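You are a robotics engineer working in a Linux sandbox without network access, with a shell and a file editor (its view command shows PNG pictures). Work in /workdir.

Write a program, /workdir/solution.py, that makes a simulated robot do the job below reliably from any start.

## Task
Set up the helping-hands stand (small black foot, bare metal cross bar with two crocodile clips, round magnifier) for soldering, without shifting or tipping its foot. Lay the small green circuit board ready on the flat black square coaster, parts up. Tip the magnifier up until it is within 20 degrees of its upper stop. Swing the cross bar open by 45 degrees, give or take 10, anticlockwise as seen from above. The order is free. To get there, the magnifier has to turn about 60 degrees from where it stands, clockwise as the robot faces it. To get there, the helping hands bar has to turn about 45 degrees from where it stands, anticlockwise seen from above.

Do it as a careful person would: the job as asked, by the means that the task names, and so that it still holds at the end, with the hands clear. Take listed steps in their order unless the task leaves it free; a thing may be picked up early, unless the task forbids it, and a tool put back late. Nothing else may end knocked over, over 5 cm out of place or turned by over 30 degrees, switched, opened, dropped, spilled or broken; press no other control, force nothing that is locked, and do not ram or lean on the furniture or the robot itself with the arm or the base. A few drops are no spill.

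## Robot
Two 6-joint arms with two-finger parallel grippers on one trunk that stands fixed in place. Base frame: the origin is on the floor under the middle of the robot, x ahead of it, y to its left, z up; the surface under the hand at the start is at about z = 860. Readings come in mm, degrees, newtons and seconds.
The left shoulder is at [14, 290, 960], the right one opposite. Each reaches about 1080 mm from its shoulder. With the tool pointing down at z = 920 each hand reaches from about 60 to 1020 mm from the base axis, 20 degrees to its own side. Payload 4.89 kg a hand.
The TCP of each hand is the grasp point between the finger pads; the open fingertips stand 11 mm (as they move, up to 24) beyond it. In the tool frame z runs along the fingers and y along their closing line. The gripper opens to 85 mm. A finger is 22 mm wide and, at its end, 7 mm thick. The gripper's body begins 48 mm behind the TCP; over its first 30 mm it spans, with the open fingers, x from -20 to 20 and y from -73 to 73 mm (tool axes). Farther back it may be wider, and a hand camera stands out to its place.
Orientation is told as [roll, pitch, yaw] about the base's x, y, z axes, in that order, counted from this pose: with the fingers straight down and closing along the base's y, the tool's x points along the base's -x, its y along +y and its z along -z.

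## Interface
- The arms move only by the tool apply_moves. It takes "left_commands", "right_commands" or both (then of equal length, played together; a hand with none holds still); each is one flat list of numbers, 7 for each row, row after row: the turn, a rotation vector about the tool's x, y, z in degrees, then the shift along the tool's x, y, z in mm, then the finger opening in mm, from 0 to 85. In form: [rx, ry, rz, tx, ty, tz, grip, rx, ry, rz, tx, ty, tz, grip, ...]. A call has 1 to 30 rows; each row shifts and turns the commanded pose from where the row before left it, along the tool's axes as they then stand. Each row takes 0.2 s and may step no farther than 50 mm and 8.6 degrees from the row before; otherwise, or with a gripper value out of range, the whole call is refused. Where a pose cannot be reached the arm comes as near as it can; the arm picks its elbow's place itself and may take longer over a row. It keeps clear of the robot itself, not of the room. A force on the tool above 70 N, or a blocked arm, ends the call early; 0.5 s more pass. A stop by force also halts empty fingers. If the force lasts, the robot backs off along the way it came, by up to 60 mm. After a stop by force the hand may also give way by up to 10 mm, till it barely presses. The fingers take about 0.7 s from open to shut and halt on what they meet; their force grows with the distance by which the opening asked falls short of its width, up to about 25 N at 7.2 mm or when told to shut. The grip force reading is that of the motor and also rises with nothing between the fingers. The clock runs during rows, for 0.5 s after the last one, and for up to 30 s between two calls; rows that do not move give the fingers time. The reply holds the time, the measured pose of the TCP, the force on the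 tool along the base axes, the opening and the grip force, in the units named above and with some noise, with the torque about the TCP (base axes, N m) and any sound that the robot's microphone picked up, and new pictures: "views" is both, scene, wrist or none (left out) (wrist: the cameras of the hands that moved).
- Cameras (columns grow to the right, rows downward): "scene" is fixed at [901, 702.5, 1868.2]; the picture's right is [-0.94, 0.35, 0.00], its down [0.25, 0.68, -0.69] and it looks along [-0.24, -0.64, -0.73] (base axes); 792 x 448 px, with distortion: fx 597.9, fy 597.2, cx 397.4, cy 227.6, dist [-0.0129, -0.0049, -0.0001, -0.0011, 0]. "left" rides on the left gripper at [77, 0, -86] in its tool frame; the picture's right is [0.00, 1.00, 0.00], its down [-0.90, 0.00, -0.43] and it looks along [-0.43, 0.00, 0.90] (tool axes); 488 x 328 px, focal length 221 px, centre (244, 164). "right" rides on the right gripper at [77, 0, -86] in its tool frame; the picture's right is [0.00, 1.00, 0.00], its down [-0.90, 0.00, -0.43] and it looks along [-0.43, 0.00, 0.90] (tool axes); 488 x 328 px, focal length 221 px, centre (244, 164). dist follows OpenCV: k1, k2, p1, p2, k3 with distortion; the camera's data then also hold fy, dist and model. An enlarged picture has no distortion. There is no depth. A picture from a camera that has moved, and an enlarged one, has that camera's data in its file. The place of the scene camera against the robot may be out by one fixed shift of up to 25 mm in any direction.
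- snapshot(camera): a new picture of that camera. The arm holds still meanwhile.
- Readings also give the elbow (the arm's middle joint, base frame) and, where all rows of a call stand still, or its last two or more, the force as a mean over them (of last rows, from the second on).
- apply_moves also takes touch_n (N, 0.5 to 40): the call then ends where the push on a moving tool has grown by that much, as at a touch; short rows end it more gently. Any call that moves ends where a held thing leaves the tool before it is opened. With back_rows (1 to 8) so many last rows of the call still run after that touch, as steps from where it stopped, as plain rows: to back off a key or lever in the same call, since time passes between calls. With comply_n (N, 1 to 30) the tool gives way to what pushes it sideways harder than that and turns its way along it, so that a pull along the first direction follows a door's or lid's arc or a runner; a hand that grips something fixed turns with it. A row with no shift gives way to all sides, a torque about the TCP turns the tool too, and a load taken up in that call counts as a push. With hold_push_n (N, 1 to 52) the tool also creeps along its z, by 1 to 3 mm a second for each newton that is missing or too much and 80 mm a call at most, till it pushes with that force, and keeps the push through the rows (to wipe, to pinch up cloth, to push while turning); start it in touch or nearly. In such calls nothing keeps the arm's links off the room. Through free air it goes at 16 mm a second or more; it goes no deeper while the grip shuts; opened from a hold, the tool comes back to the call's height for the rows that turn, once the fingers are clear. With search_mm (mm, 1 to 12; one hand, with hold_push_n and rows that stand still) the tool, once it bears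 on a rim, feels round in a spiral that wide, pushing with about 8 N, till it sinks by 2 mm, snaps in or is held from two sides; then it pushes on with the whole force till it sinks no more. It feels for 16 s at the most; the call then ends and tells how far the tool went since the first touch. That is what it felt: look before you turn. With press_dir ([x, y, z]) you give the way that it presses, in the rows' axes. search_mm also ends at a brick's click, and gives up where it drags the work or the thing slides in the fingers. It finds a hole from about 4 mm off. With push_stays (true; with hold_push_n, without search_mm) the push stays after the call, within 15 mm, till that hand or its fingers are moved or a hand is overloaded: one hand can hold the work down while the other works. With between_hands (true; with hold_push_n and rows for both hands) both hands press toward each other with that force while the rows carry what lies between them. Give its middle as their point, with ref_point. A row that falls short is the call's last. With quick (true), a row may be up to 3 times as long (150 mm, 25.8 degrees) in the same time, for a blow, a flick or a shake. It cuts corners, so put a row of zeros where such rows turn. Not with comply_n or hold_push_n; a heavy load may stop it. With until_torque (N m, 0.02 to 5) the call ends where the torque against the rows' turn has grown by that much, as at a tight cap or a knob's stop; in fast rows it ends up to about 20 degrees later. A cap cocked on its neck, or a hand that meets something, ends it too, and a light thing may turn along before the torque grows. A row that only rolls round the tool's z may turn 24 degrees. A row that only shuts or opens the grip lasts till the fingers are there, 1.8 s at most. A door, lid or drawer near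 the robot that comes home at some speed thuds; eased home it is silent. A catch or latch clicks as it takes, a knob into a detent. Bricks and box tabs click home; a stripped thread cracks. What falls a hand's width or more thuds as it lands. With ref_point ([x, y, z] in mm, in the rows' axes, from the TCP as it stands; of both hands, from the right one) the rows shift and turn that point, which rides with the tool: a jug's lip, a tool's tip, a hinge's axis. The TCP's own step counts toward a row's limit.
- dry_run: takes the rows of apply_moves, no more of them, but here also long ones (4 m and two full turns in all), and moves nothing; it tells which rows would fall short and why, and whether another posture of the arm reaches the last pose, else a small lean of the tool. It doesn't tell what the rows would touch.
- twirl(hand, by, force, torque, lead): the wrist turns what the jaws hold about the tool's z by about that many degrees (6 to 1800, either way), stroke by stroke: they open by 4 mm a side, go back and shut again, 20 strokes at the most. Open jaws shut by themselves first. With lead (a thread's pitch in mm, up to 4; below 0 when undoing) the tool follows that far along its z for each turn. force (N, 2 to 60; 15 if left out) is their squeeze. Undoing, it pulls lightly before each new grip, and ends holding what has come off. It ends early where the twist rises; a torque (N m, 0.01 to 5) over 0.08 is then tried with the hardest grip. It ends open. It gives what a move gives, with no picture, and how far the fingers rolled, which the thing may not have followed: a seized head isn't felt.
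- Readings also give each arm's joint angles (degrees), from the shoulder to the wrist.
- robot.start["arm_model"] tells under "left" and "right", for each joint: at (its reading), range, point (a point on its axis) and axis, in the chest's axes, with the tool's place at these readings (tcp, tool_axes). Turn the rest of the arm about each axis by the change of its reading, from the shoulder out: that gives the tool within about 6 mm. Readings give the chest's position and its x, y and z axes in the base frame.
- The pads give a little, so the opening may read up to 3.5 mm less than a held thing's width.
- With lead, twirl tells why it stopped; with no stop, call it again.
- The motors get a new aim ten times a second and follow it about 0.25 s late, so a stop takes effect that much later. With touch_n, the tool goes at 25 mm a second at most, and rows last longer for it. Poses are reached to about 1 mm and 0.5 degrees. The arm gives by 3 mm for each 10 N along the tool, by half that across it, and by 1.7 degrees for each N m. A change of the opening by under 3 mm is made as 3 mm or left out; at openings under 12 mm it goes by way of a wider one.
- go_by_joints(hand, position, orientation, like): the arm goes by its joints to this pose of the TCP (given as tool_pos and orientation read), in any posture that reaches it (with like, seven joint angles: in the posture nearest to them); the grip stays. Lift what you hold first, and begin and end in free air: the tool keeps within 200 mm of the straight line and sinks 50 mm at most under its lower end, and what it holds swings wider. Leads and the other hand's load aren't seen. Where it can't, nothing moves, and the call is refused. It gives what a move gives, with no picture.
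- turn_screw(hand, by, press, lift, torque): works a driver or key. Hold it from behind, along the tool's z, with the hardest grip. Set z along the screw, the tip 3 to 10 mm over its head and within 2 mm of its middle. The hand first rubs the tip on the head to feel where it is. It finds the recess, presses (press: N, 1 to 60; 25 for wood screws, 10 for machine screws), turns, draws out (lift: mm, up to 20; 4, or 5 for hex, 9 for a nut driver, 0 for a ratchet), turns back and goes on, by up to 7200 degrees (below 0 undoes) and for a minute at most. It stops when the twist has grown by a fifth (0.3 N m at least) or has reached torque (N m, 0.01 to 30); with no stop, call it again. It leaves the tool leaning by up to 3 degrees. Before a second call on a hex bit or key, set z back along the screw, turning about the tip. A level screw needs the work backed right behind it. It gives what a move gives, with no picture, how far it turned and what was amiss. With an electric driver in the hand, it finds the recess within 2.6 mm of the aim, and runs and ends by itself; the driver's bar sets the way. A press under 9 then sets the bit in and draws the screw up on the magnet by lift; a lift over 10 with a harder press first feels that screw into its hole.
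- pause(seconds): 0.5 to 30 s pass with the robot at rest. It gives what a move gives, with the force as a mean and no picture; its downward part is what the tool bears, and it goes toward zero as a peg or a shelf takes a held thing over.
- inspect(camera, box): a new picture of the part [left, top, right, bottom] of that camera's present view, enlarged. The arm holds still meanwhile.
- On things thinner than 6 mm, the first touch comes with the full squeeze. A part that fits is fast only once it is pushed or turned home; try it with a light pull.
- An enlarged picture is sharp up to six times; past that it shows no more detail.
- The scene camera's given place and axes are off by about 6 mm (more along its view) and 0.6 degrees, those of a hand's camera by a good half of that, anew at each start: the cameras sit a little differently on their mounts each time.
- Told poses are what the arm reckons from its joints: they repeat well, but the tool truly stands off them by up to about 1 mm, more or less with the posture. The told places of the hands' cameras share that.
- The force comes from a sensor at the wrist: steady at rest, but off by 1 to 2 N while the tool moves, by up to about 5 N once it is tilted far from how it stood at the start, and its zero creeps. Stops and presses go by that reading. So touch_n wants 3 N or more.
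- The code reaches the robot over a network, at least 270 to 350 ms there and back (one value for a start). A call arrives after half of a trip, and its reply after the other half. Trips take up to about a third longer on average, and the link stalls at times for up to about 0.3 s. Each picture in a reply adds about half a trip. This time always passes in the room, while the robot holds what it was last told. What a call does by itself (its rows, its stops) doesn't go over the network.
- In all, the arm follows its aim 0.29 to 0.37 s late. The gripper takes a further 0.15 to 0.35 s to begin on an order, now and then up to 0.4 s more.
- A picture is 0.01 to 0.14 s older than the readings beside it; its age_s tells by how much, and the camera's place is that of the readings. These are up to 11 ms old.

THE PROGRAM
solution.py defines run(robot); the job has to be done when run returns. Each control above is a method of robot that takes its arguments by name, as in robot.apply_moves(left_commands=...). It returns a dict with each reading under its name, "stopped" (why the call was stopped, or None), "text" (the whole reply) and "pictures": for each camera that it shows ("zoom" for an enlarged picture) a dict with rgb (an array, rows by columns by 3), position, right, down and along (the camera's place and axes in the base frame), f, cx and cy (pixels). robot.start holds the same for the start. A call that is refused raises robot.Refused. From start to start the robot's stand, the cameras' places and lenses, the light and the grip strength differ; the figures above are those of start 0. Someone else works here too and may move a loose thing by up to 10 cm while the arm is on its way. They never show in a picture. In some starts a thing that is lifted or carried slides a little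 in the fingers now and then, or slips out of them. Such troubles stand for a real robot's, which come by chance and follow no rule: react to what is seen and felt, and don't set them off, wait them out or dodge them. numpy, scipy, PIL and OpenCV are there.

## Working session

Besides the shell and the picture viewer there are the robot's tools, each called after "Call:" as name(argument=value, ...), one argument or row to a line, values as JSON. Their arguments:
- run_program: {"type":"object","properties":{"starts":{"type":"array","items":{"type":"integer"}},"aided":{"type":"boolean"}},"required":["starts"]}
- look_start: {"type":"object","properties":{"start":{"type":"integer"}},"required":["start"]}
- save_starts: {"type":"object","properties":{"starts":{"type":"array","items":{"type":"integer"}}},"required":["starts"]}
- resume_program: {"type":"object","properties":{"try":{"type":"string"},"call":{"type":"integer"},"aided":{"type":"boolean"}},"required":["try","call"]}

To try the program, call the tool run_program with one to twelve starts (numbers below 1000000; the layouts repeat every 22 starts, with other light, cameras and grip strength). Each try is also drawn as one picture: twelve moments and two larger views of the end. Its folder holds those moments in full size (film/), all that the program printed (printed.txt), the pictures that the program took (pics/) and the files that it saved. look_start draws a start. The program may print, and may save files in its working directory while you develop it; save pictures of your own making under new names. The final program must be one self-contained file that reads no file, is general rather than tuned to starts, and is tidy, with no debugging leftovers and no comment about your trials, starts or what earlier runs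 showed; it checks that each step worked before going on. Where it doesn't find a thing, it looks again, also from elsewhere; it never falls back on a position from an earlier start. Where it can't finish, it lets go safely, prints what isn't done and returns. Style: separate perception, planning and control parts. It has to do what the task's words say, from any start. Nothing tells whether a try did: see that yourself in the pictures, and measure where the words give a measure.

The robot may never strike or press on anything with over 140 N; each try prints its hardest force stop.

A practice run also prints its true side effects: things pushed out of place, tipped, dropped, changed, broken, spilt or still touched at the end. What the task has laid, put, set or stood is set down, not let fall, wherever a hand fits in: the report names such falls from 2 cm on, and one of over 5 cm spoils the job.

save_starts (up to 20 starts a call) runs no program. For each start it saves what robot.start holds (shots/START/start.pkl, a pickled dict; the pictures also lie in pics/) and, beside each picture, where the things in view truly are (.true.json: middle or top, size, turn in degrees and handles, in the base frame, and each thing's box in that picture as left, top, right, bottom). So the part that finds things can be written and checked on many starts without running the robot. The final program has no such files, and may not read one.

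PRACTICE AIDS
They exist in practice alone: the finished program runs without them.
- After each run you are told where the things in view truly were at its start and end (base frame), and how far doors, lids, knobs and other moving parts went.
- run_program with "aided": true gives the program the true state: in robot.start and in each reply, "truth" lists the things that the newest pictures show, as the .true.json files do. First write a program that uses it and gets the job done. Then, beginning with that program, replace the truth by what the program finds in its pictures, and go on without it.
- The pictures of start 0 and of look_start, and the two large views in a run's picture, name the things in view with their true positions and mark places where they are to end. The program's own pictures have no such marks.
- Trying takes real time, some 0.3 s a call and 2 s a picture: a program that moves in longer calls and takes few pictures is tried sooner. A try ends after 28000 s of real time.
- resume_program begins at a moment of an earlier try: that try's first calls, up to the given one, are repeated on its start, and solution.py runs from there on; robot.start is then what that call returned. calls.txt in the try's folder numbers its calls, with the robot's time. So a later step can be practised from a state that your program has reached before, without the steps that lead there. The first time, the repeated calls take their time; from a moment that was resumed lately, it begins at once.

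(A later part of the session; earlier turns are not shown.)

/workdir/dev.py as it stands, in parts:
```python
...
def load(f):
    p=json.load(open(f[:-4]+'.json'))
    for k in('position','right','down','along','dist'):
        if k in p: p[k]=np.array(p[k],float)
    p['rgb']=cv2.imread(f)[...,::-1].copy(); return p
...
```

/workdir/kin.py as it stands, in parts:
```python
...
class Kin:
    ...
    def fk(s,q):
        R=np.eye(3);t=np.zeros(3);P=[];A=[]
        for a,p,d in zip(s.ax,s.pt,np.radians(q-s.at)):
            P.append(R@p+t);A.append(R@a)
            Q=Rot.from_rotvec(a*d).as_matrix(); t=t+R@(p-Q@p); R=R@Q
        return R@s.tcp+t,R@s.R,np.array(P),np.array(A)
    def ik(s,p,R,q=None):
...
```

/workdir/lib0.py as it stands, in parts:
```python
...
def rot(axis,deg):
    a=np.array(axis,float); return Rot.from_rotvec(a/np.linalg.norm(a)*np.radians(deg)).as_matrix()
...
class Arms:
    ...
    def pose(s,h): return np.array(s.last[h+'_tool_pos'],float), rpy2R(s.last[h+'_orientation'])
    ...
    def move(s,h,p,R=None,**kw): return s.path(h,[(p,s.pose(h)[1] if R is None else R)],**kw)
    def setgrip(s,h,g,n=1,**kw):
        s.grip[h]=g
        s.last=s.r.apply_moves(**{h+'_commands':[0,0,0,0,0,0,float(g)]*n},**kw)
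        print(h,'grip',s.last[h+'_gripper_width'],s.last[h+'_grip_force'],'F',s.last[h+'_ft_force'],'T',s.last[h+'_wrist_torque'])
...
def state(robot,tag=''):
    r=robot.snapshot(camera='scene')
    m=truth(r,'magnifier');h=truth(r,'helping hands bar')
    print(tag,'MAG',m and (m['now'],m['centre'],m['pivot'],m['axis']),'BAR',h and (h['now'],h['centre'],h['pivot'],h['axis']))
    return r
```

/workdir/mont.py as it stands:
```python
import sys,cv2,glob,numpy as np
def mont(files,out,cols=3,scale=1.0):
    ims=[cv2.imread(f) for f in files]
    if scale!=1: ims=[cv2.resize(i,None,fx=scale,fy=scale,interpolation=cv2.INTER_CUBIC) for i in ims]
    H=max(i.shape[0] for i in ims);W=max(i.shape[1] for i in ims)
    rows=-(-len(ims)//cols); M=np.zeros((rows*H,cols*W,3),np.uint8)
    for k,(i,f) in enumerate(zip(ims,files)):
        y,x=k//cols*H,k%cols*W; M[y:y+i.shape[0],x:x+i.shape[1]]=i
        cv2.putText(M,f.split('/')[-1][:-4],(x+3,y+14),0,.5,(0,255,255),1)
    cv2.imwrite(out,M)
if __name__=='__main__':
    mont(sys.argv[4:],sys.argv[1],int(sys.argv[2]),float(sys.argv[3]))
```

```bash
cd /workdir; cat > coll.py <<'E'
from kin import *
LAY={0:(0,0),1:(0,50),2:(-50,0),3:(0,100)}
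def box(P,c,h,R=np.eye(3)):
    q=np.abs((P-c)@R)-h; return np.linalg.norm(np.maximum(q,0),axis=1)+np.minimum(q.max(1),0)
def seg(P,a,b,r):
    a=np.array(a,float);d=np.array(b)-a;t=np.clip((P-a)@d/(d@d),0,1);return np.linalg.norm(P-a-t[:,None]*d,axis=1)-r
def cyl(P,c,r,top):
    q=np.c_[np.linalg.norm(P[:,:2]-c,axis=1)-r,P[:,2]-top];return np.linalg.norm(np.maximum(q,0),axis=1)+np.minimum(q.max(1),0)
def scene(P):
    return {'table':P[:,2]-860,'lid':box(P,[677,-373,982],[4,157,110],rot([0,1,0],11.8)),'lap':box(P,[545,-373,865],[110,157,10]),
    'shelf':box(P,[1140,0,1300],[210,900,150]),'fume':box(P,[765,240,920],[62,35,60],rot([0,0,1],-50)),'fumeh':seg(P,[745,260,985],[780,230,985],12),
    'estop':cyl(P,[660,175],25,928),'bowl':cyl(P,[801,-160],30,897),'spool':cyl(P,[895,-212],40,938),'rig':box(P,[640,50,890],[75,140,37]),'motor':box(P,[755,78,880],[35,20,25]),
    'iron':seg(P,[936,182,917],[790,190,975],14),'wool':cyl(P,[903,188],35,895)}
def gripper(g):
    adv=11+13*np.sqrt(1-(min(g,85)/85)**2)*1.0 if g<85 else 11;h=g/2;S=[]
    for s in(-1,1):
        for z in(4,14,24,34):
            for x in(-7,7): S.append([x,s*(h+4+z*.08),adv-z,4+z*.08])
        S+=[[0,s*(h+18),adv-50,14],[0,s*(h*.55+33),adv-68,12],[0,s*(54+h*.15),-62-h*.3,14],[0,s*(h*.5+12),-45,19],[0,s*30,-70,20]]
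    for z in(-88,-110,-135): S.append([0,0,z,40])
    S+=[[80,0,-100,27],[55,0,-115,15]]
    return np.array(S,float)
def armspheres(K,q):
    x,R,P,A=K.fk(q);W=x-242*R[:,2];S=[]
    def cap(a,b,r,n):
        for t in np.linspace(0,1,n): S.append([*(a+(b-a)*t),r])
    cap(x-150*R[:,2],W,43,4);cap(W,P[4],46,4);cap(P[4],P[3]+(P[3]-P[4])*.15,46,4)
    el=P[2]+A[2]*((P[3]-P[2])@A[2]);cap(P[3],el,45,9)
    return np.array(S)
KS={}
def kin(h):
    if h not in KS: KS[h]=Kin(pickle.load(open('shots/0/start.pkl','rb')),h)
    return KS[h]
def check(h,lay,poses,g,skip=()):
    K=kin(h);off=np.array([*LAY[lay],0.]);q=None;G=gripper(g);worst=(1e9,'');el=1e9;qs=[]
    for p,R in poses:
        q,e=K.ik(p+off,R,q)
        if e>1: return None
        qs.append(q);el=min(el,q[2])
        S=np.vstack([np.c_[G[:,:3]@R.T+p+off,G[:,3]],armspheres(K,q)])
        for n,d in scene(S[:,:3]-off).items():
            if n not in skip: worst=min(worst,(float((d-S[:,3]).min()),n))
    return round(worst[0]),worst[1],round(el),round(min(min(abs(q[4]),180-abs(q[4])) for q in qs))
F=rot([0,0,1],-8);O=np.array([842,-89,860.]);PIV=np.array([0.2,27.3,104]);CEN=np.array([.5,58.8,132.3])
N=np.array([.829,.428,-.36]);E1=CEN-PIV;E1-=N*(E1@N);E1/=np.linalg.norm(E1);E2=np.cross(E1,N);E2*=np.sign(E2[1])
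def lens(m,b):
    Rb=F@rot([0,0,1],b);Rm=rot([1,0,0],m);return O+Rb@(PIV+Rm@(CEN-PIV)),Rb@Rm
def grasp(kind,a,flip):
    a=np.radians(a)
    if kind=='face': back=np.cos(a)*E1+np.sin(a)*E2;y=N;d=18
    else: back=np.cos(a)*E1-np.sin(a)*N;y=E2;d=-3
    y=y*flip;return back*d,np.c_[np.cross(y,-back),y,-back]
def poses(g,path):
    return [(c+Q@g[0],Q@g[1]) for c,Q in (lens(*p) for p in path)]
if __name__=='__main__':
    paths={'M@0':[(m,0) for m in(0,20,40,60)],'M@45':[(m,45) for m in(0,20,40,60)],'B@0':[(0,b) for b in(0,22,45)],'B@60':[(60,b) for b in(0,22,45)]}
    for n,path in paths.items():
        for h in('left','right'):
            for kind,As in(('face',range(-60,101,10)),('edge',range(0,121,10))):
                for a in As:
                    for flip in(1,-1):
                        ps=poses(grasp(kind,a,flip),path);r=[]
                        for l in LAY:
                            c=check(h,l,ps,10 if kind=='face' else 57)
                            r.append(c)
                            if l==0 and (c is None or c[0]<5): break
                        if len(r)==4 and sum(c is not None and c[0]>5 for c in r)>=3: print(n,h,kind,a,flip,r,'cam',ps[0][1][:,0].round(1),ps[-1][1][:,0].round(1))
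E
time python3 coll.py
```

```text
M@0 left face 20 1 [(21, 'fumeh', 22, 30), (33, 'fumeh', 36, 29), (20, 'fumeh', 42, 30), (45, 'fume', 45, 27)] cam [-0.5  0.3 -0.8] [-0.4  0.9 -0.2]
M@0 left face 20 -1 [(22, 'fumeh', 22, 30), (33, 'fumeh', 36, 29), (20, 'fumeh', 42, 30), (39, 'shelf', 45, 27)] cam [ 0.5 -0.3  0.8] [ 0.4 -0.9  0.2]
M@0 left edge 30 1 [(55, 'lid', 23, 51), (55, 'lid', 39, 52), (55, 'lid', 41, 50), (55, 'lid', 50, 53)] cam [-0.8 -0.6 -0. ] [-0.7 -0.2 -0.6]
M@0 left edge 30 -1 [(46, 'shelf', 23, 51), (46, 'shelf', 39, 52), (46, 'shelf', 41, 50), (46, 'shelf', 50, 53)] cam [0.8 0.6 0. ] [0.7 0.2 0.6]
M@0 left edge 40 1 [(27, 'lid', 34, 43), (27, 'lid', 47, 44), (27, 'lid', 48, 42), (27, 'lid', 57, 45)] cam [-0.7 -0.7 -0.2] [-0.6 -0.2 -0.8]
M@0 left edge 40 -1 [(27, 'lid', 34, 43), (27, 'lid', 47, 44), (27, 'lid', 48, 42), (27, 'lid', 57, 45)] cam [0.7 0.7 0.2] [0.6 0.2 0.8]
M@0 left edge 50 1 [(7, 'lid', 40, 35), (7, 'lid', 51, 37), (7, 'lid', 53, 34), (7, 'lid', 60, 39)] cam [-0.6 -0.7 -0.3] [-0.5 -0.1 -0.9]
M@0 left edge 50 -1 [(7, 'lid', 40, 36), (7, 'lid', 51, 37), (7, 'lid', 53, 34), (7, 'lid', 60, 39)] cam [0.6 0.7 0.3] [0.5 0.1 0.9]
M@0 left edge 60 1 [(7, 'lid', 39, 30), (7, 'lid', 51, 32), (7, 'lid', 53, 28), (7, 'lid', 60, 34)] cam [-0.5 -0.8 -0.4] [-0.4  0.  -0.9]
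M@0 left edge 60 -1 [(7, 'lid', 39, 30), (7, 'lid', 51, 32), (7, 'lid', 53, 28), (7, 'lid', 60, 34)] cam [0.5 0.8 0.4] [ 0.4 -0.   0.9]
M@45 right face 0 1 [(26, 'shelf', 26, 46), (26, 'shelf', 13, 45), (26, 'shelf', 46, 45), None] cam [-0.8  0.1 -0.6] [-0.9  0.3  0.2]
M@45 right face 0 -1 [(19, 'shelf', 26, 46), (19, 'shelf', 13, 45), (19, 'shelf', 46, 45), None] cam [ 0.8 -0.1  0.6] [ 0.9 -0.3 -0.2]
M@45 right face 10 1 [(49, 'rig', 43, 39), (49, 'rig', 36, 38), (49, 'rig', 58, 38), (49, 'rig', 25, 37)] cam [-0.7  0.  -0.7] [-0.9  0.4  0. ]
M@45 right face 10 -1 [(16, 'shelf', 43, 39), (16, 'shelf', 36, 38), (16, 'shelf', 58, 38), (16, 'shelf', 25, 37)] cam [ 0.7 -0.   0.7] [ 0.9 -0.4 -0. ]
M@45 right face 20 1 [(26, 'rig', 55, 33), (26, 'rig', 49, 31), (26, 'rig', 67, 32), (26, 'rig', 40, 30)] cam [-0.6 -0.1 -0.8] [-0.9  0.4 -0.2]
M@45 right face 20 -1 [(28, 'shelf', 55, 33), (28, 'shelf', 49, 31), (28, 'shelf', 67, 32), (28, 'shelf', 40, 30)] cam [0.6 0.1 0.8] [ 0.9 -0.4  0.2]
M@45 right face 30 -1 [(18, 'rig', 64, 29), (22, 'rig', 58, 27), (20, 'rig', 75, 28), (26, 'rig', 51, 25)] cam [0.4 0.2 0.9] [ 0.9 -0.4  0.3]
M@45 right edge 0 1 [(29, 'shelf', 31, 46), (29, 'shelf', 20, 45), (29, 'shelf', 49, 46), None] cam [-0.4 -0.8  0.4] [-0.3 -0.9 -0.2]
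M@45 right edge 0 -1 [(29, 'shelf', 31, 46), (29, 'shelf', 20, 45), (29, 'shelf', 49, 46), None] cam [ 0.4  0.8 -0.4] [0.3 0.9 0.2]
M@45 right edge 10 1 [(43, 'shelf', 44, 54), (43, 'shelf', 39, 53), (43, 'shelf', 59, 54), (43, 'shelf', 30, 52)] cam [-0.3 -0.9  0.2] [-0.4 -0.9 -0.4]
M@45 right edge 10 -1 [(43, 'shelf', 44, 54), (43, 'shelf', 38, 53), (43, 'shelf', 59, 54), (43, 'shelf', 30, 52)] cam [ 0.3  0.9 -0.2] [0.4 0.9 0.4]
M@45 right edge 20 1 [(36, 'lid', 55, 58), (32, 'lid', 51, 58), (34, 'lid', 68, 58), (29, 'lid', 45, 59)] cam [-0.2 -1.   0.1] [-0.4 -0.8 -0.5]
M@45 right edge 20 -1 [(36, 'lid', 55, 58), (32, 'lid', 51, 58), (34, 'lid', 68, 58), (29, 'lid', 45, 59)] cam [ 0.2  1.  -0.1] [0.4 0.8 0.5]
M@45 right edge 30 1 [(21, 'lid', 64, 49), (14, 'lid', 60, 50), (18, 'lid', 75, 49), (7, 'lid', 56, 50)] cam [-0.1 -1.  -0. ] [-0.4 -0.7 -0.6]
M@45 right edge 30 -1 [(21, 'lid', 64, 49), (14, 'lid', 60, 50), (18, 'lid', 75, 49), (7, 'lid', 55, 50)] cam [0.1 1.  0. ] [0.4 0.7 0.6]
B@0 left face 0 1 [(24, 'shelf', 43, 45), (24, 'shelf', 48, 45), (24, 'shelf', 58, 45), (24, 'shelf', 51, 44)] cam [-0.5  0.6 -0.6] [-0.8  0.1 -0.6]
B@0 left face 10 1 [(46, 'shelf', 55, 37), (46, 'shelf', 59, 36), (45, 'shelf', 68, 37), (46, 'shelf', 62, 36)] cam [-0.5  0.5 -0.7] [-0.7  0.  -0.7]
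B@0 left face 20 1 [(13, 'fume', 63, 30), (22, 'fume', 67, 29), (12, 'fume', 75, 30), (26, 'rig', 70, 27)] cam [-0.5  0.3 -0.8] [-0.6 -0.1 -0.8]
B@0 left edge 0 1 [(25, 'shelf', 43, 45), (24, 'shelf', 48, 45), (25, 'shelf', 58, 45), (25, 'shelf', 52, 44)] cam [-0.9 -0.3  0.4] [-0.4 -0.8  0.4]
B@0 left edge 0 -1 [(24, 'shelf', 43, 45), (25, 'shelf', 48, 45), (25, 'shelf', 58, 45), (25, 'shelf', 52, 44)] cam [ 0.9  0.3 -0.4] [ 0.4  0.8 -0.4]
B@0 left edge 10 1 [(56, 'rig', 52, 52), (56, 'rig', 57, 51), (56, 'rig', 65, 53), (56, 'rig', 61, 50)] cam [-0.9 -0.4  0.2] [-0.3 -0.9  0.2]
B@0 left edge 10 -1 [(56, 'rig', 52, 52), (56, 'rig', 57, 51), (56, 'rig', 65, 53), (56, 'rig', 61, 50)] cam [ 0.9  0.4 -0.2] [ 0.3  0.9 -0.2]
B@0 left edge 20 1 [(56, 'rig', 58, 61), (56, 'rig', 64, 59), (56, 'rig', 70, 61), (56, 'rig', 68, 58)] cam [-0.8 -0.5  0.1] [-0.2 -1.   0.1]
B@0 left edge 20 -1 [(56, 'rig', 58, 61), (56, 'rig', 64, 59), (56, 'rig', 70, 61), (56, 'rig', 68, 58)] cam [ 0.8  0.5 -0.1] [ 0.2  1.  -0.1]
B@0 left edge 30 1 [(56, 'rig', 63, 71), (56, 'rig', 69, 69), (56, 'rig', 74, 71), (56, 'rig', 73, 67)] cam [-0.8 -0.6 -0. ] [-0.1 -1.  -0. ]
B@0 left edge 30 -1 [(56, 'rig', 63, 71), (56, 'rig', 69, 69), (56, 'rig', 74, 71), (56, 'rig', 73, 67)] cam [0.8 0.6 0. ] [0.1 1.  0. ]
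B@0 left edge 40 1 [(55, 'rig', 63, 65), (55, 'rig', 70, 67), (55, 'rig', 72, 64), (55, 'rig', 77, 69)] cam [-0.7 -0.7 -0.2] [-0.  -1.  -0.2]
B@0 left edge 40 -1 [(55, 'rig', 63, 65), (55, 'rig', 70, 67), (55, 'rig', 72, 64), (55, 'rig', 77, 69)] cam [0.7 0.7 0.2] [0.  1.  0.2]
B@0 left edge 50 1 [(54, 'rig', 56, 54), (54, 'rig', 65, 56), (54, 'rig', 66, 53), (54, 'rig', 72, 57)] cam [-0.6 -0.7 -0.3] [ 0.1 -0.9 -0.3]
B@0 left edge 50 -1 [(54, 'rig', 56, 54), (54, 'rig', 65, 56), (54, 'rig', 66, 53), (54, 'rig', 72, 57)] cam [0.6 0.7 0.3] [-0.1  0.9  0.3]
B@0 left edge 60 1 [(45, 'lid', 48, 44), (45, 'lid', 59, 45), (45, 'lid', 59, 44), (45, 'lid', 67, 47)] cam [-0.5 -0.8 -0.4] [ 0.2 -0.9 -0.4]
B@0 left edge 60 -1 [(45, 'lid', 48, 44), (45, 'lid', 59, 45), (45, 'lid', 59, 44), (45, 'lid', 67, 47)] cam [0.5 0.8 0.4] [-0.2  0.9  0.4]
B@0 left edge 70 1 [(7, 'lid', 38, 36), (7, 'lid', 51, 36), (7, 'lid', 51, 36), (7, 'lid', 60, 37)] cam [-0.3 -0.8 -0.5] [ 0.3 -0.8 -0.5]
B@0 left edge 70 -1 [(7, 'lid', 38, 36), (7, 'lid', 51, 36), (7, 'lid', 51, 36), (7, 'lid', 61, 37)] cam [0.3 0.8 0.5] [-0.3  0.8  0.5]
B@0 right edge 30 1 [(21, 'lid', 38, 53), (14, 'lid', 22, 53), (18, 'lid', 52, 53), None] cam [-0.8 -0.6 -0. ] [-0.1 -1.  -0. ]
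B@0 right edge 30 -1 [(21, 'lid', 38, 53), (14, 'lid', 22, 53), (18, 'lid', 52, 53), None] cam [0.8 0.6 0. ] [0.1 1.  0. ]
B@0 right edge 40 1 [(18, 'lid', 53, 57), (11, 'lid', 43, 56), (16, 'lid', 64, 56), (3, 'lid', 29, 55)] cam [-0.7 -0.7 -0.2] [-0.  -1.  -0.2]
B@0 right edge 40 -1 [(18, 'lid', 53, 57), (11, 'lid', 43, 56), (16, 'lid', 64, 56), (3, 'lid', 29, 55)] cam [0.7 0.7 0.2] [0.  1.  0.2]
B@60 left face 30 1 [(70, 'shelf', 35, 77), (70, 'shelf', 46, 78), (70, 'shelf', 50, 77), (70, 'shelf', 55, 79)] cam [-0.3  0.9 -0.3] [-0.9  0.4 -0.3]
B@60 left face 40 1 [(78, 'shelf', 51, 76), (78, 'shelf', 60, 74), (78, 'shelf', 63, 76), (78, 'shelf', 66, 73)] cam [-0.3  0.8 -0.5] [-0.8  0.4 -0.5]
B@60 left face 50 1 [(86, 'shelf', 62, 68), (86, 'shelf', 68, 66), (86, 'shelf', 72, 69), (86, 'shelf', 73, 64)] cam [-0.2  0.8 -0.6] [-0.7  0.4 -0.6]
B@60 left face 60 1 [(66, 'rig', 68, 59), (66, 'rig', 73, 57), (66, 'fumeh', 79, 60), (66, 'rig', 78, 54)] cam [-0.1  0.6 -0.7] [-0.6  0.4 -0.7]
B@60 left face 70 1 [(28, 'fumeh', 71, 51), (35, 'fume', 76, 48), (26, 'fumeh', 82, 52), (41, 'fume', 81, 45)] cam [-0.1  0.5 -0.8] [-0.4  0.3 -0.8]
B@60 left face 70 -1 [(28, 'fumeh', 71, 51), (35, 'fume', 76, 48), (26, 'fumeh', 82, 52), (41, 'fume', 81, 45)] cam [ 0.1 -0.5  0.8] [ 0.4 -0.3  0.8]
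B@60 right face 0 1 [(27, 'shelf', 26, 75), (26, 'shelf', 13, 75), (26, 'shelf', 46, 75), None] cam [-0.4  0.9  0.2] [-0.9  0.3  0.2]
B@60 right face 0 -1 [(19, 'shelf', 26, 75), (19, 'shelf', 13, 75), (19, 'shelf', 46, 75), None] cam [ 0.4 -0.9 -0.2] [ 0.9 -0.3 -0.2]
B@60 right face 10 1 [(60, 'shelf', 43, 81), (60, 'shelf', 36, 81), (60, 'shelf', 58, 81), (60, 'shelf', 25, 81)] cam [-0.4  0.9  0. ] [-0.9  0.4  0. ]
B@60 right face 10 -1 [(16, 'shelf', 43, 81), (16, 'shelf', 36, 81), (16, 'shelf', 58, 81), (16, 'shelf', 25, 81)] cam [ 0.4 -0.9 -0. ] [ 0.9 -0.4 -0. ]
B@60 right face 20 1 [(64, 'shelf', 45, 82), (64, 'shelf', 36, 81), (64, 'shelf', 58, 81), (64, 'shelf', 22, 80)] cam [-0.4  0.9 -0.2] [-0.9  0.4 -0.2]
B@60 right face 20 -1 [(28, 'shelf', 45, 82), (28, 'shelf', 36, 81), (28, 'shelf', 59, 81), (28, 'shelf', 22, 80)] cam [ 0.4 -0.9  0.2] [ 0.9 -0.4  0.2]
B@60 right face 30 1 [(70, 'shelf', 45, 71), (70, 'shelf', 34, 70), (70, 'shelf', 58, 71), (70, 'shelf', 17, 70)] cam [-0.3  0.9 -0.3] [-0.9  0.4 -0.3]
B@60 right face 30 -1 [(48, 'shelf', 45, 71), (48, 'shelf', 34, 70), (48, 'shelf', 58, 71), (48, 'shelf', 17, 70)] cam [ 0.3 -0.9  0.3] [ 0.9 -0.4  0.3]
B@60 right face 40 1 [(48, 'lid', 44, 60), (46, 'lid', 32, 60), (47, 'lid', 57, 60), (44, 'lid', 9, 59)] cam [-0.3  0.8 -0.5] [-0.8  0.4 -0.5]
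B@60 right face 40 -1 [(48, 'lid', 44, 60), (46, 'lid', 32, 60), (47, 'lid', 57, 60), (45, 'lid', 9, 59)] cam [ 0.3 -0.8  0.5] [ 0.8 -0.4  0.5]
B@60 right face 50 1 [(30, 'lid', 43, 50), (24, 'lid', 29, 50), (27, 'lid', 56, 50), None] cam [-0.2  0.8 -0.6] [-0.7  0.4 -0.6]
B@60 right face 50 -1 [(30, 'lid', 43, 50), (24, 'lid', 29, 50), (27, 'lid', 56, 50), None] cam [ 0.2 -0.8  0.6] [ 0.7 -0.4  0.6]
B@60 right face 60 1 [(27, 'lid', 41, 40), (18, 'lid', 25, 39), (23, 'lid', 54, 40), None] cam [-0.1  0.6 -0.7] [-0.6  0.4 -0.7]
B@60 right face 60 -1 [(27, 'lid', 41, 40), (18, 'lid', 25, 39), (23, 'lid', 54, 40), None] cam [ 0.1 -0.6  0.7] [ 0.6 -0.4  0.7]
B@60 right face 70 1 [(32, 'lid', 39, 30), (25, 'lid', 20, 30), (28, 'lid', 52, 30), None] cam [-0.1  0.5 -0.8] [-0.4  0.3 -0.8]
B@60 right face 70 -1 [(32, 'lid', 39, 30), (25, 'lid', 19, 30), (28, 'lid', 52, 30), None] cam [ 0.1 -0.5  0.8] [ 0.4 -0.3  0.8]
B@60 right edge 0 1 [(29, 'shelf', 31, 75), (29, 'shelf', 20, 75), (29, 'shelf', 49, 75), None] cam [-0.9 -0.4 -0.2] [-0.3 -0.9 -0.2]
B@60 right edge 0 -1 [(15, 'shelf', 31, 75), (15, 'shelf', 20, 75), (15, 'shelf', 49, 75), None] cam [0.9 0.4 0.2] [0.3 0.9 0.2]
B@60 right edge 10 1 [(43, 'shelf', 45, 67), (43, 'shelf', 39, 67), (43, 'shelf', 59, 67), (43, 'shelf', 30, 67)] cam [-0.9 -0.4 -0.4] [-0.4 -0.9 -0.4]
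B@60 right edge 10 -1 [(21, 'shelf', 44, 67), (21, 'shelf', 39, 67), (21, 'shelf', 59, 67), None] cam [0.9 0.4 0.4] [0.4 0.9 0.4]
B@60 right edge 20 1 [(23, 'lid', 55, 58), (21, 'lid', 51, 58), (22, 'lid', 68, 58), (20, 'lid', 45, 59)] cam [-0.8 -0.3 -0.5] [-0.4 -0.8 -0.5]
B@60 right edge 20 -1 [(23, 'lid', 55, 58), (21, 'lid', 51, 58), (22, 'lid', 68, 58), None] cam [0.8 0.3 0.5] [0.4 0.8 0.5]
real	0m6.749s
user	0m6.825s
sys	0m0.052s
```

```bash
cd /workdir; cat > solution.py <<'E'
import sys; sys.path.insert(0,'/workdir')
from lib0 import *
from coll import lens,grasp,poses
def run(robot):
    A=Arms(robot);h='left'
    g=grasp('edge',33,1)
    p,R=poses(g,[(0,0)])[0]
    A.move(h,[680,40,1150],R,grip=75)
    A.move(h,p-R[:,2]*50,R,views='wrist')
    A.move(h,p,R,step=10,hold=3,views='wrist'); state(robot)
    A.setgrip(h,62,3); A.setgrip(h,57,3); state(robot); A.setgrip(h,50,4,views='wrist'); state(robot)
    for m in range(0,60,10):
        A.path(h,poses(g,[(m+k,0) for k in (2,4,6,8,10)]),hold=3); state(robot,m+10)
    A.setgrip(h,75,3,views='wrist'); state(robot)
    p,R=A.pose(h); A.move(h,p-R[:,2]*70,R,step=15,views='wrist'); state(robot)
    g=grasp('face',50,1)
    p,R=poses(g,[(60,0)])[0]
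    A.move(h,p-R[:,2]*70,R,grip=30,views='wrist')
    A.move(h,p,R,step=10,hold=3,views='wrist'); state(robot)
    A.setgrip(h,12,3); A.setgrip(h,0,4,views='wrist'); state(robot)
    for b in range(0,45,9):
        A.path(h,poses(g,[(60,b+k) for k in (1.8,3.6,5.4,7.2,9)]),hold=3); state(robot,b+9)
    A.setgrip(h,30,3,views='wrist'); state(robot)
    p,R=A.pose(h); A.move(h,p-R[:,2]*70,R,step=15,views='wrist'); state(robot)
E
```

```text
(no output)
```

Call:
run_program(
  starts=[0],
  aided=true,
)

```text
start 0: the program ran to its end; ended at 72 s after 45 calls; force stops 0; side effects: helping hands was pushed out of place; picture: runs/006_start0/film.png
truly, at the start (base frame, mm): green circuit board middle [725.0, -130.0, 867.0], turned -90.0 degrees; circuit board coaster middle [872.0, 53.0, 861.0], turned -57.0 degrees; magnifier middle [850.0, -32.0, 992.0], turned to -0.0 degrees (shut -40.0, open 70.0); helping hands bar middle [842.0, -81.0, 942.0], turned to 0.0 degrees (shut -90.0, open 90.0); laptop lid middle [678.0, -373.0, 985.0], turned to 101.8 degrees (shut 0.0, open 135.0); ctrl key middle [525.0, -244.0, 871.0], slid to -0.0 (shut 0.0, open 1.0); shift key middle [544.0, -254.0, 871.0], slid to -0.0 (shut 0.0, open 1.0); fn key middle [524.0, -266.0, 871.0], slid to -0.0 (shut 0.0, open 1.0); caps key middle [564.0, -249.0, 871.0], slid to -0.0 (shut 0.0, open 1.0); rig wire middle [588.0, -52.0, 916.0]; tab key middle [583.0, -247.0, 871.0], slid to -0.0 (shut 0.0, open 1.0); menu key middle [524.0, -285.0, 871.0], slid to -0.0 (shut 0.0, open 1.0); z key middle [544.0, -285.0, 871.0], slid to -0.0 (shut 0.0, open 1.0); a key middle [563.0, -276.0, 871.0], slid to -0.0 (shut 0.0, open 1.0); q key middle [583.0, -271.0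, 871.0], slid to -0.0 (shut 0.0, open 1.0); tick key middle [603.0, -242.0, 871.0], slid to -0.0 (shut 0.0, open 1.0)
truly, at the end (base frame, mm): green circuit board middle [725.0, -130.0, 867.0], turned -90.0 degrees; circuit board coaster middle [872.0, 53.0, 861.0], turned -57.0 degrees; magnifier middle [829.0, -72.0, 1005.0], turned to 57.2 degrees (shut -40.0, open 70.0); helping hands bar middle [835.0, -82.0, 942.0], turned to 4.9 degrees (shut -90.0, open 90.0); crocodile clip jaw middle [852.0, -83.0, 952.0], turned to -0.0 degrees (shut 0.0, open 25.0); crocodile clip middle [856.0, -89.0, 948.0], turned to -0.7 degrees (shut -50.0, open 50.0); crocodile clip jaw middle [785.0, -60.0, 919.0], turned to -0.0 degrees (shut 0.0, open 25.0); crocodile clip middle [793.0, -60.0, 919.0], turned to -0.4 degrees (shut -50.0, open 50.0); rig wire middle [652.0, -51.0, 908.0]; rig wire middle [647.0, -47.0, 909.0]; rig wire middle [646.0, -61.0, 905.0]; helping hands stand middle [840.0, -87.0, 893.0], turned -59.0 degrees; brass wool tin middle [800.0, -160.0, 876.0], turned -90.0 degrees; rig wire middle [731.0, 66.0, 901.0]; rig wire middle [671.0, -76.0, 869.0]; motor driver board middle [677.0, 4.0, 882.0], turned -102.0 degrees
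truly, parts that move: magnifier turns from -40 (shut) to 70 (open) degrees: -0 at the start, -0 to 57.5 on the way, 57.2 at the end; helping hands bar turns from -90 (shut) to 90 (open) degrees: 0 at the start, -0.1 to 4.9 on the way, 4.9 at the end; laptop lid turns from 0 (shut) to 135 (open) degrees: 101.8 at the start, 101.8 to 101.8 on the way, 101.8 at the end; ctrl key slides from 0 (shut) to 1 (open) mm: -0 at the start, -0 to -0 on the way, -0 at the end; shift key slides from 0 (shut) to 1 (open) mm: -0 at the start, -0 to -0 on the way, -0 at the end; fn key slides from 0 (shut) to 1 (open) mm: -0 at the start, -0 to -0 on the way, -0 at the end; caps key slides from 0 (shut) to 1 (open) mm: -0 at the start, -0 to -0 on the way, -0 at the end; tab key slides from 0 (shut) to 1 (open) mm: -0 at the start, -0 to -0 on the way, -0 at the end
 0.0
left t 44.4 at [ 837.8  -61.6 1018.5] [14.1, -39.1, -74.6] err [-0.1 -0.3 -0.5] F [2.7, -2.1, -0.5] T [0.23, 0.27, -0.09] w 30.4 0.2
 MAG (56.7, [846.0, -69.0, 1005.0], [847.0, -62.0, 964.0], [0.99, -0.16, 0.0]) BAR (-0.1, [843.0, -81.0, 942.0], [843.0, -89.0, 938.0], [0.0, 0.0, 1.0])
left grip 11.7 0.1 F [2.6, -2.0, -0.7] T [0.2, 0.24, -0.09]
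left grip 4.0 21.1 F [3.8, -1.6, -0.5] T [0.19, 0.14, -0.08]
 MAG (57.5, [845.0, -69.0, 1005.0], [846.0, -62.0, 964.0], [0.99, -0.16, 0.0]) BAR (-0.1, [842.0, -80.0, 942.0], [842.0, -88.0, 938.0], [0.0, 0.0, 1.0])
left t 52.6 at [ 834.   -62.4 1018.8] [13.6, -38.9, -65.5] err [ 0.4 -0.1 -0.2] F [3.1, -2.1, -1.0] T [0.18, 0.18, -0.06] w 4.0 21.4
9 MAG (57.3, [841.0, -69.0, 1006.0], [841.0, -62.0, 964.0], [1.0, -0.01, -0.01]) BAR (1.6, [839.0, -81.0, 942.0], [840.0, -89.0, 939.0], [0.01, 0.0, 1.0])
left t 55.6 at [ 829.5  -63.8 1019.1] [14.1, -38.6, -56.3] err [-0.1  0.1  0.1] F [2.0, -2.4, -1.2] T [0.26, 0.16, 0.04] w 4.0 21.5
18 MAG (57.4, [838.0, -69.0, 1006.0], [837.0, -62.0, 964.0], [0.99, 0.15, -0.01]) BAR (2.2, [838.0, -81.0, 942.0], [840.0, -88.0, 939.0], [0.01, 0.0, 1.0])
left t 58.5 at [ 825.7  -65.5 1018.8] [14.4, -38.8, -47.6] err [-0.1  0.7 -0.2] F [2.1, -3.5, -1.2] T [0.32, 0.16, 0.14] w 4.0 21.2
27 MAG (57.4, [835.0, -70.0, 1005.0], [832.0, -62.0, 964.0], [0.95, 0.3, -0.01]) BAR (3.1, [837.0, -81.0, 942.0], [840.0, -88.0, 939.0], [0.01, 0.0, 1.0])
left t 61.5 at [ 821.8  -69.3 1019.3] [13.8, -39.0, -38.6] err [-0.6 -0.3  0.3] F [1.6, -3.3, -1.7] T [0.26, 0.08, 0.16] w 4.0 21.2
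36 MAG (56.8, [831.0, -72.0, 1006.0], [828.0, -66.0, 964.0], [0.9, 0.44, -0.01]) BAR (3.2, [835.0, -83.0, 943.0], [839.0, -90.0, 939.0], [0.01, 0.0, 1.0])
left t 65.2 at [ 819.9  -71.7 1018.9] [14.5, -39.0, -29.7] err [ 0.3  0.6 -0.1] F [1.7, -3.2, -2.7] T [0.32, -0.15, 0.24] w 4.0 21.5
45 MAG (57.1, [829.0, -73.0, 1006.0], [825.0, -66.0, 964.0], [0.81, 0.58, 0.0]) BAR (4.9, [835.0, -83.0, 942.0], [841.0, -88.0, 939.0], [0.01, -0.01, 1.0])
left grip 29.9 0.1 F [1.2, -3.6, -1.9] T [0.41, -0.07, 0.31]
 MAG (57.2, [829.0, -72.0, 1005.0], [825.0, -66.0, 964.0], [0.81, 0.58, 0.0]) BAR (4.9, [835.0, -82.0, 942.0], [840.0, -88.0, 938.0], [0.0, 0.0, 1.0])
left t 71.2 at [ 773.4  -66.2 1072.2] [14.5, -39.0, -29.8] err [-0.8 -0.1 -0.5] F [1.5, -3.3, -2.4] T [0.38, -0.08, 0.28] w 29.9 0.1
 MAG (57.2, [829.0, -72.0, 1005.0], [825.0, -66.0, 964.0], [0.81, 0.58, 0.0]) BAR (4.9, [835.0, -82.0, 942.0], [840.0, -88.0, 938.0], [0.0, 0.0, 1.0])
```

```bash
cd /workdir; head -n 32 runs/006_start0/printed.txt; python3 mont.py v/a.png 3 1 $(ls runs/006_start0/pics/*left.png | tail -n 9)
```

```text
left t 2.4 at [ 679.7   39.7 1150.1] [-37.7, -4.7, 40.2] err [-0.3 -0.3  0.1] F [2.2, -2.1, -1.5] T [0.17, 0.15, -0.03] w 75.2 0.0
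left t 4.5 at [ 830.4  -10.7 1029.3] [-38.4, -4.6, 40.7] err [ 0.8 -0.   0.2] F [1.9, -2.8, -0.8] T [0.31, 0.14, 0.06] w 75.2 0.1
left t 7.2 at [852.3 -32.5 990.3] [-38.4, -4.7, 40.6] err [ 0.3 -0.4  0.4] F [1.7, -1.9, -0.7] T [0.2, 0.14, 0.0] w 75.2 0.0
 MAG (-0.0, [850.0, -32.0, 992.0], [846.0, -62.0, 964.0], [0.99, -0.14, 0.0]) BAR (0.0, [842.0, -81.0, 942.0], [842.0, -89.0, 938.0], [0.0, 0.0, 1.0])
left grip 62.5 0.1 F [1.3, -2.1, -0.9] T [0.22, 0.08, 0.05]
left grip 57.2 0.0 F [1.8, -2.0, -0.8] T [0.21, 0.15, 0.01]
 MAG (-0.0, [850.0, -32.0, 992.0], [846.0, -62.0, 964.0], [0.99, -0.14, 0.0]) BAR (0.0, [842.0, -81.0, 942.0], [842.0, -89.0, 938.0], [0.0, 0.0, 1.0])
left grip 50.4 0.9 F [1.5, -1.3, -1.0] T [0.21, 0.12, 0.01]
 MAG (0.0, [850.0, -32.0, 993.0], [846.0, -63.0, 964.0], [0.99, -0.14, 0.0]) BAR (-0.0, [842.0, -81.0, 942.0], [842.0, -89.0, 938.0], [0.0, 0.0, 1.0])
left t 17.1 at [851.6 -37.  995.1] [-31.4, -11.9, 39.2] err [0.3 0.  0.3] F [2.1, -1.0, -1.7] T [0.17, 0.15, 0.0] w 50.8 0.9
10 MAG (9.2, [850.0, -37.0, 997.0], [847.0, -62.0, 964.0], [0.99, -0.15, 0.0]) BAR (-0.0, [842.0, -81.0, 942.0], [842.0, -89.0, 939.0], [0.0, 0.0, 1.0])
left t 20.0 at [850.2 -42.6 999.2] [-24.4, -19.1, 37.5] err [-0.3  0.1  0.4] F [1.9, -1.3, -1.5] T [0.24, 0.12, 0.07] w 50.8 0.5
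20 MAG (17.6, [849.0, -43.0, 1001.0], [846.0, -63.0, 964.0], [0.99, -0.14, 0.0]) BAR (0.0, [842.0, -82.0, 942.0], [842.0, -89.0, 939.0], [0.0, -0.01, 1.0])
left t 23.1 at [ 849.4  -49.4 1001.9] [-16.2, -26.4, 34.4] err [-0.3 -0.4  0.2] F [1.0, -0.7, -0.8] T [0.28, -0.04, 0.13] w 51.3 1.8
30 MAG (25.6, [848.0, -50.0, 1004.0], [846.0, -64.0, 965.0], [0.99, -0.15, 0.0]) BAR (0.0, [842.0, -82.0, 943.0], [842.0, -90.0, 939.0], [0.0, -0.02, 1.0])
left t 26.0 at [ 849.   -55.7 1003.5] [-7.9, -32.7, 30.2] err [ 0.3 -0.   0.1] F [0.5, -1.4, -1.9] T [0.35, -0.11, 0.17] w 51.3 1.3
40 MAG (33.8, [848.0, -56.0, 1006.0], [847.0, -65.0, 965.0], [0.99, -0.16, 0.0]) BAR (0.0, [842.0, -83.0, 943.0], [842.0, -91.0, 939.0], [0.0, -0.03, 1.0])
left t 29.0 at [ 848.1  -63.  1004.5] [2.5, -38.5, 24.4] err [ 0.4 -0.4  0.5] F [-1.0, -1.7, -1.2] T [0.5, -0.23, 0.21] w 51.3 1.4
50 MAG (43.4, [847.0, -64.0, 1007.0], [847.0, -65.0, 965.0], [0.99, -0.16, 0.0]) BAR (-0.0, [842.0, -83.0, 943.0], [842.0, -91.0, 939.0], [0.0, -0.03, 1.0])
left t 32.1 at [ 846.7  -69.2 1002.9] [14.0, -43.3, 16.7] err [-0.1  0.2 -0.4] F [-1.1, -1.6, -2.6] T [0.49, -0.3, 0.16] w 51.3 0.9
60 MAG (55.7, [845.0, -71.0, 1006.0], [847.0, -64.0, 965.0], [0.99, -0.16, 0.0]) BAR (-0.1, [843.0, -82.0, 943.0], [842.0, -90.0, 939.0], [0.0, -0.02, 1.0])
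left grip 74.8 0.0 F [-0.6, -2.4, -2.9] T [0.48, -0.29, 0.18]
 MAG (56.7, [846.0, -69.0, 1005.0], [847.0, -62.0, 964.0], [0.99, -0.16, 0.0]) BAR (-0.1, [843.0, -81.0, 942.0], [843.0, -89.0, 938.0], [0.0, 0.0, 1.0])
left t 36.9 at [ 807.1  -99.2 1051.6] [14.0, -43.3, 16.7] err [ 0.1 -0.4 -0.6] F [-0.6, -3.3, -3.8] T [0.6, -0.38, 0.24] w 74.8 0.0
 MAG (56.7, [846.0, -69.0, 1005.0], [847.0, -62.0, 964.0], [0.99, -0.16, 0.0]) BAR (-0.1, [843.0, -81.0, 942.0], [843.0, -89.0, 938.0], [0.0, 0.0, 1.0])
left t 41.2 at [ 810.   -24.7 1073. ] [14.2, -38.5, -74.7] err [-0.1  0.2  1.1] F [1.9, -2.5, -0.7] T [0.25, 0.14, -0.03] w 30.4 0.0
left t 44.4 at [ 837.8  -61.6 1018.5] [14.1, -39.1, -74.6] err [-0.1 -0.3 -0.5] F [2.7, -2.1, -0.5] T [0.23, 0.27, -0.09] w 30.4 0.2
 MAG (56.7, [846.0, -69.0, 1005.0], [847.0, -62.0, 964.0], [0.99, -0.16, 0.0]) BAR (-0.1, [843.0, -81.0, 942.0], [843.0, -89.0, 938.0], [0.0, 0.0, 1.0])
left grip 11.7 0.1 F [2.6, -2.0, -0.7] T [0.2, 0.24, -0.09]
left grip 4.0 21.1 F [3.8, -1.6, -0.5] T [0.19, 0.14, -0.08]
 MAG (57.5, [845.0, -69.0, 1005.0], [846.0, -62.0, 964.0], [0.99, -0.16, 0.0]) BAR (-0.1, [842.0, -80.0, 942.0], [842.0, -88.0, 938.0], [0.0, 0.0, 1.0])
left t 52.6 at [ 834.   -62.4 1018.8] [13.6, -38.9, -65.5] err [ 0.4 -0.1 -0.2] F [3.1, -2.1, -1.0] T [0.18, 0.18, -0.06] w 4.0 21.4
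```

View /workdir/v/a.png

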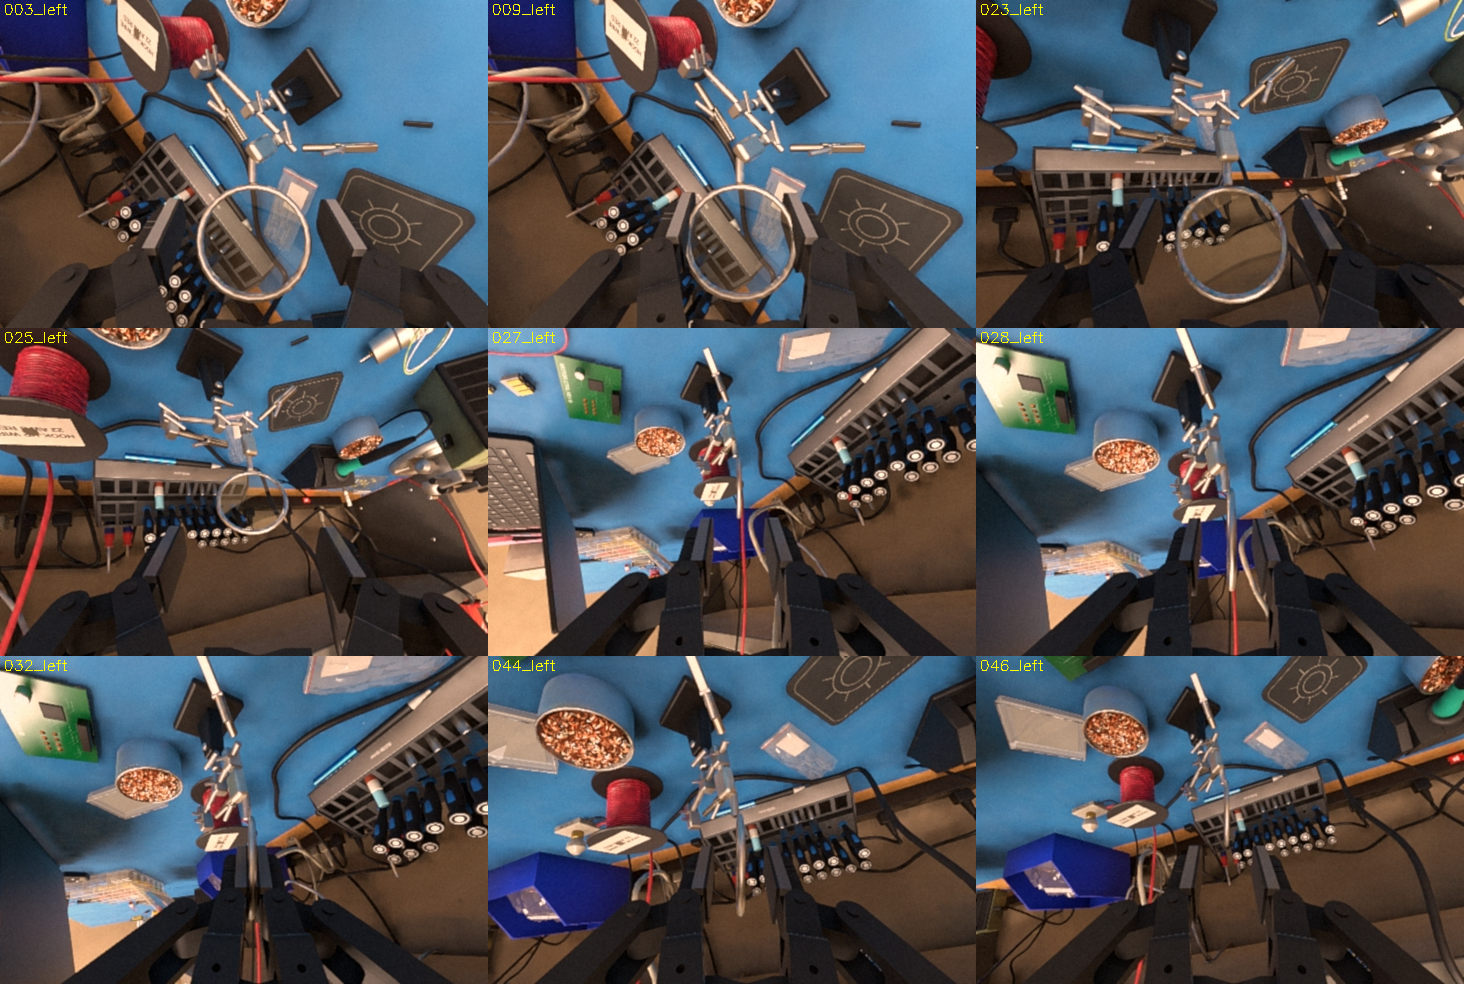

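```bash
cd /workdir; sed -n 24,34p runs/006_start0/calls.txt | tr '\n' ';'; cat > solution.py <<'E'
import sys; sys.path.insert(0,'/workdir')
from lib0 import *
from coll import lens,grasp,poses
def run(robot):
    A=Arms(robot);h='left';A.grip[h]=0
    p0,R0_=A.pose(h); O=np.array([842,-88.5,860.])
    def F():
        A.last=robot.pause(seconds=0.8); return np.array(A.last[h+'_ft_force']),np.array(A.last[h+'_wrist_torque'])
    f0,t0=F(); print(f0,t0)
    dz=0
    for i in range(6):
        A.last=robot.apply_moves(left_commands=[0,0,0,*(R0_.T@[0,0,-1.]).tolist(),0]); dz+=1
        f,t=F(); print(dz,A.pose(h)[0]-p0,(f-f0).round(1),(t-t0).round(2)); state(robot)
        if (f-f0)[2]>10: break
    ref=R0_.T@(np.array([O[0],O[1],p0[2]])-p0)
    for b in range(5):
        A.last=robot.apply_moves(left_commands=[*(R0_.T@[0,0,1.8]).tolist(),0,0,0,0]*5,ref_point=ref.tolist())
        f,t=F(); Q=rot([0,0,1],9*(b+1)); print(A.pose(h)[0]-(O+Q@(p0-O)),(f-f0).round(1),(t-t0).round(2)); state(robot)
    A.last=robot.apply_moves(left_commands=[0,0,0,*(R0_.T@[0,0,dz]).tolist(),0]); state(robot)
    A.setgrip(h,30,3,views='wrist'); state(robot)
E
```

```text
24 36.9 s apply_moves;25 37.3 s snapshot;26 41.2 s apply_moves;27 44.4 s apply_moves;28 44.9 s snapshot;29 47.3 s apply_moves;30 49.5 s apply_moves;31 50.0 s snapshot;32 52.6 s apply_moves;33 52.9 s snapshot;34 55.6 s apply_moves;
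```

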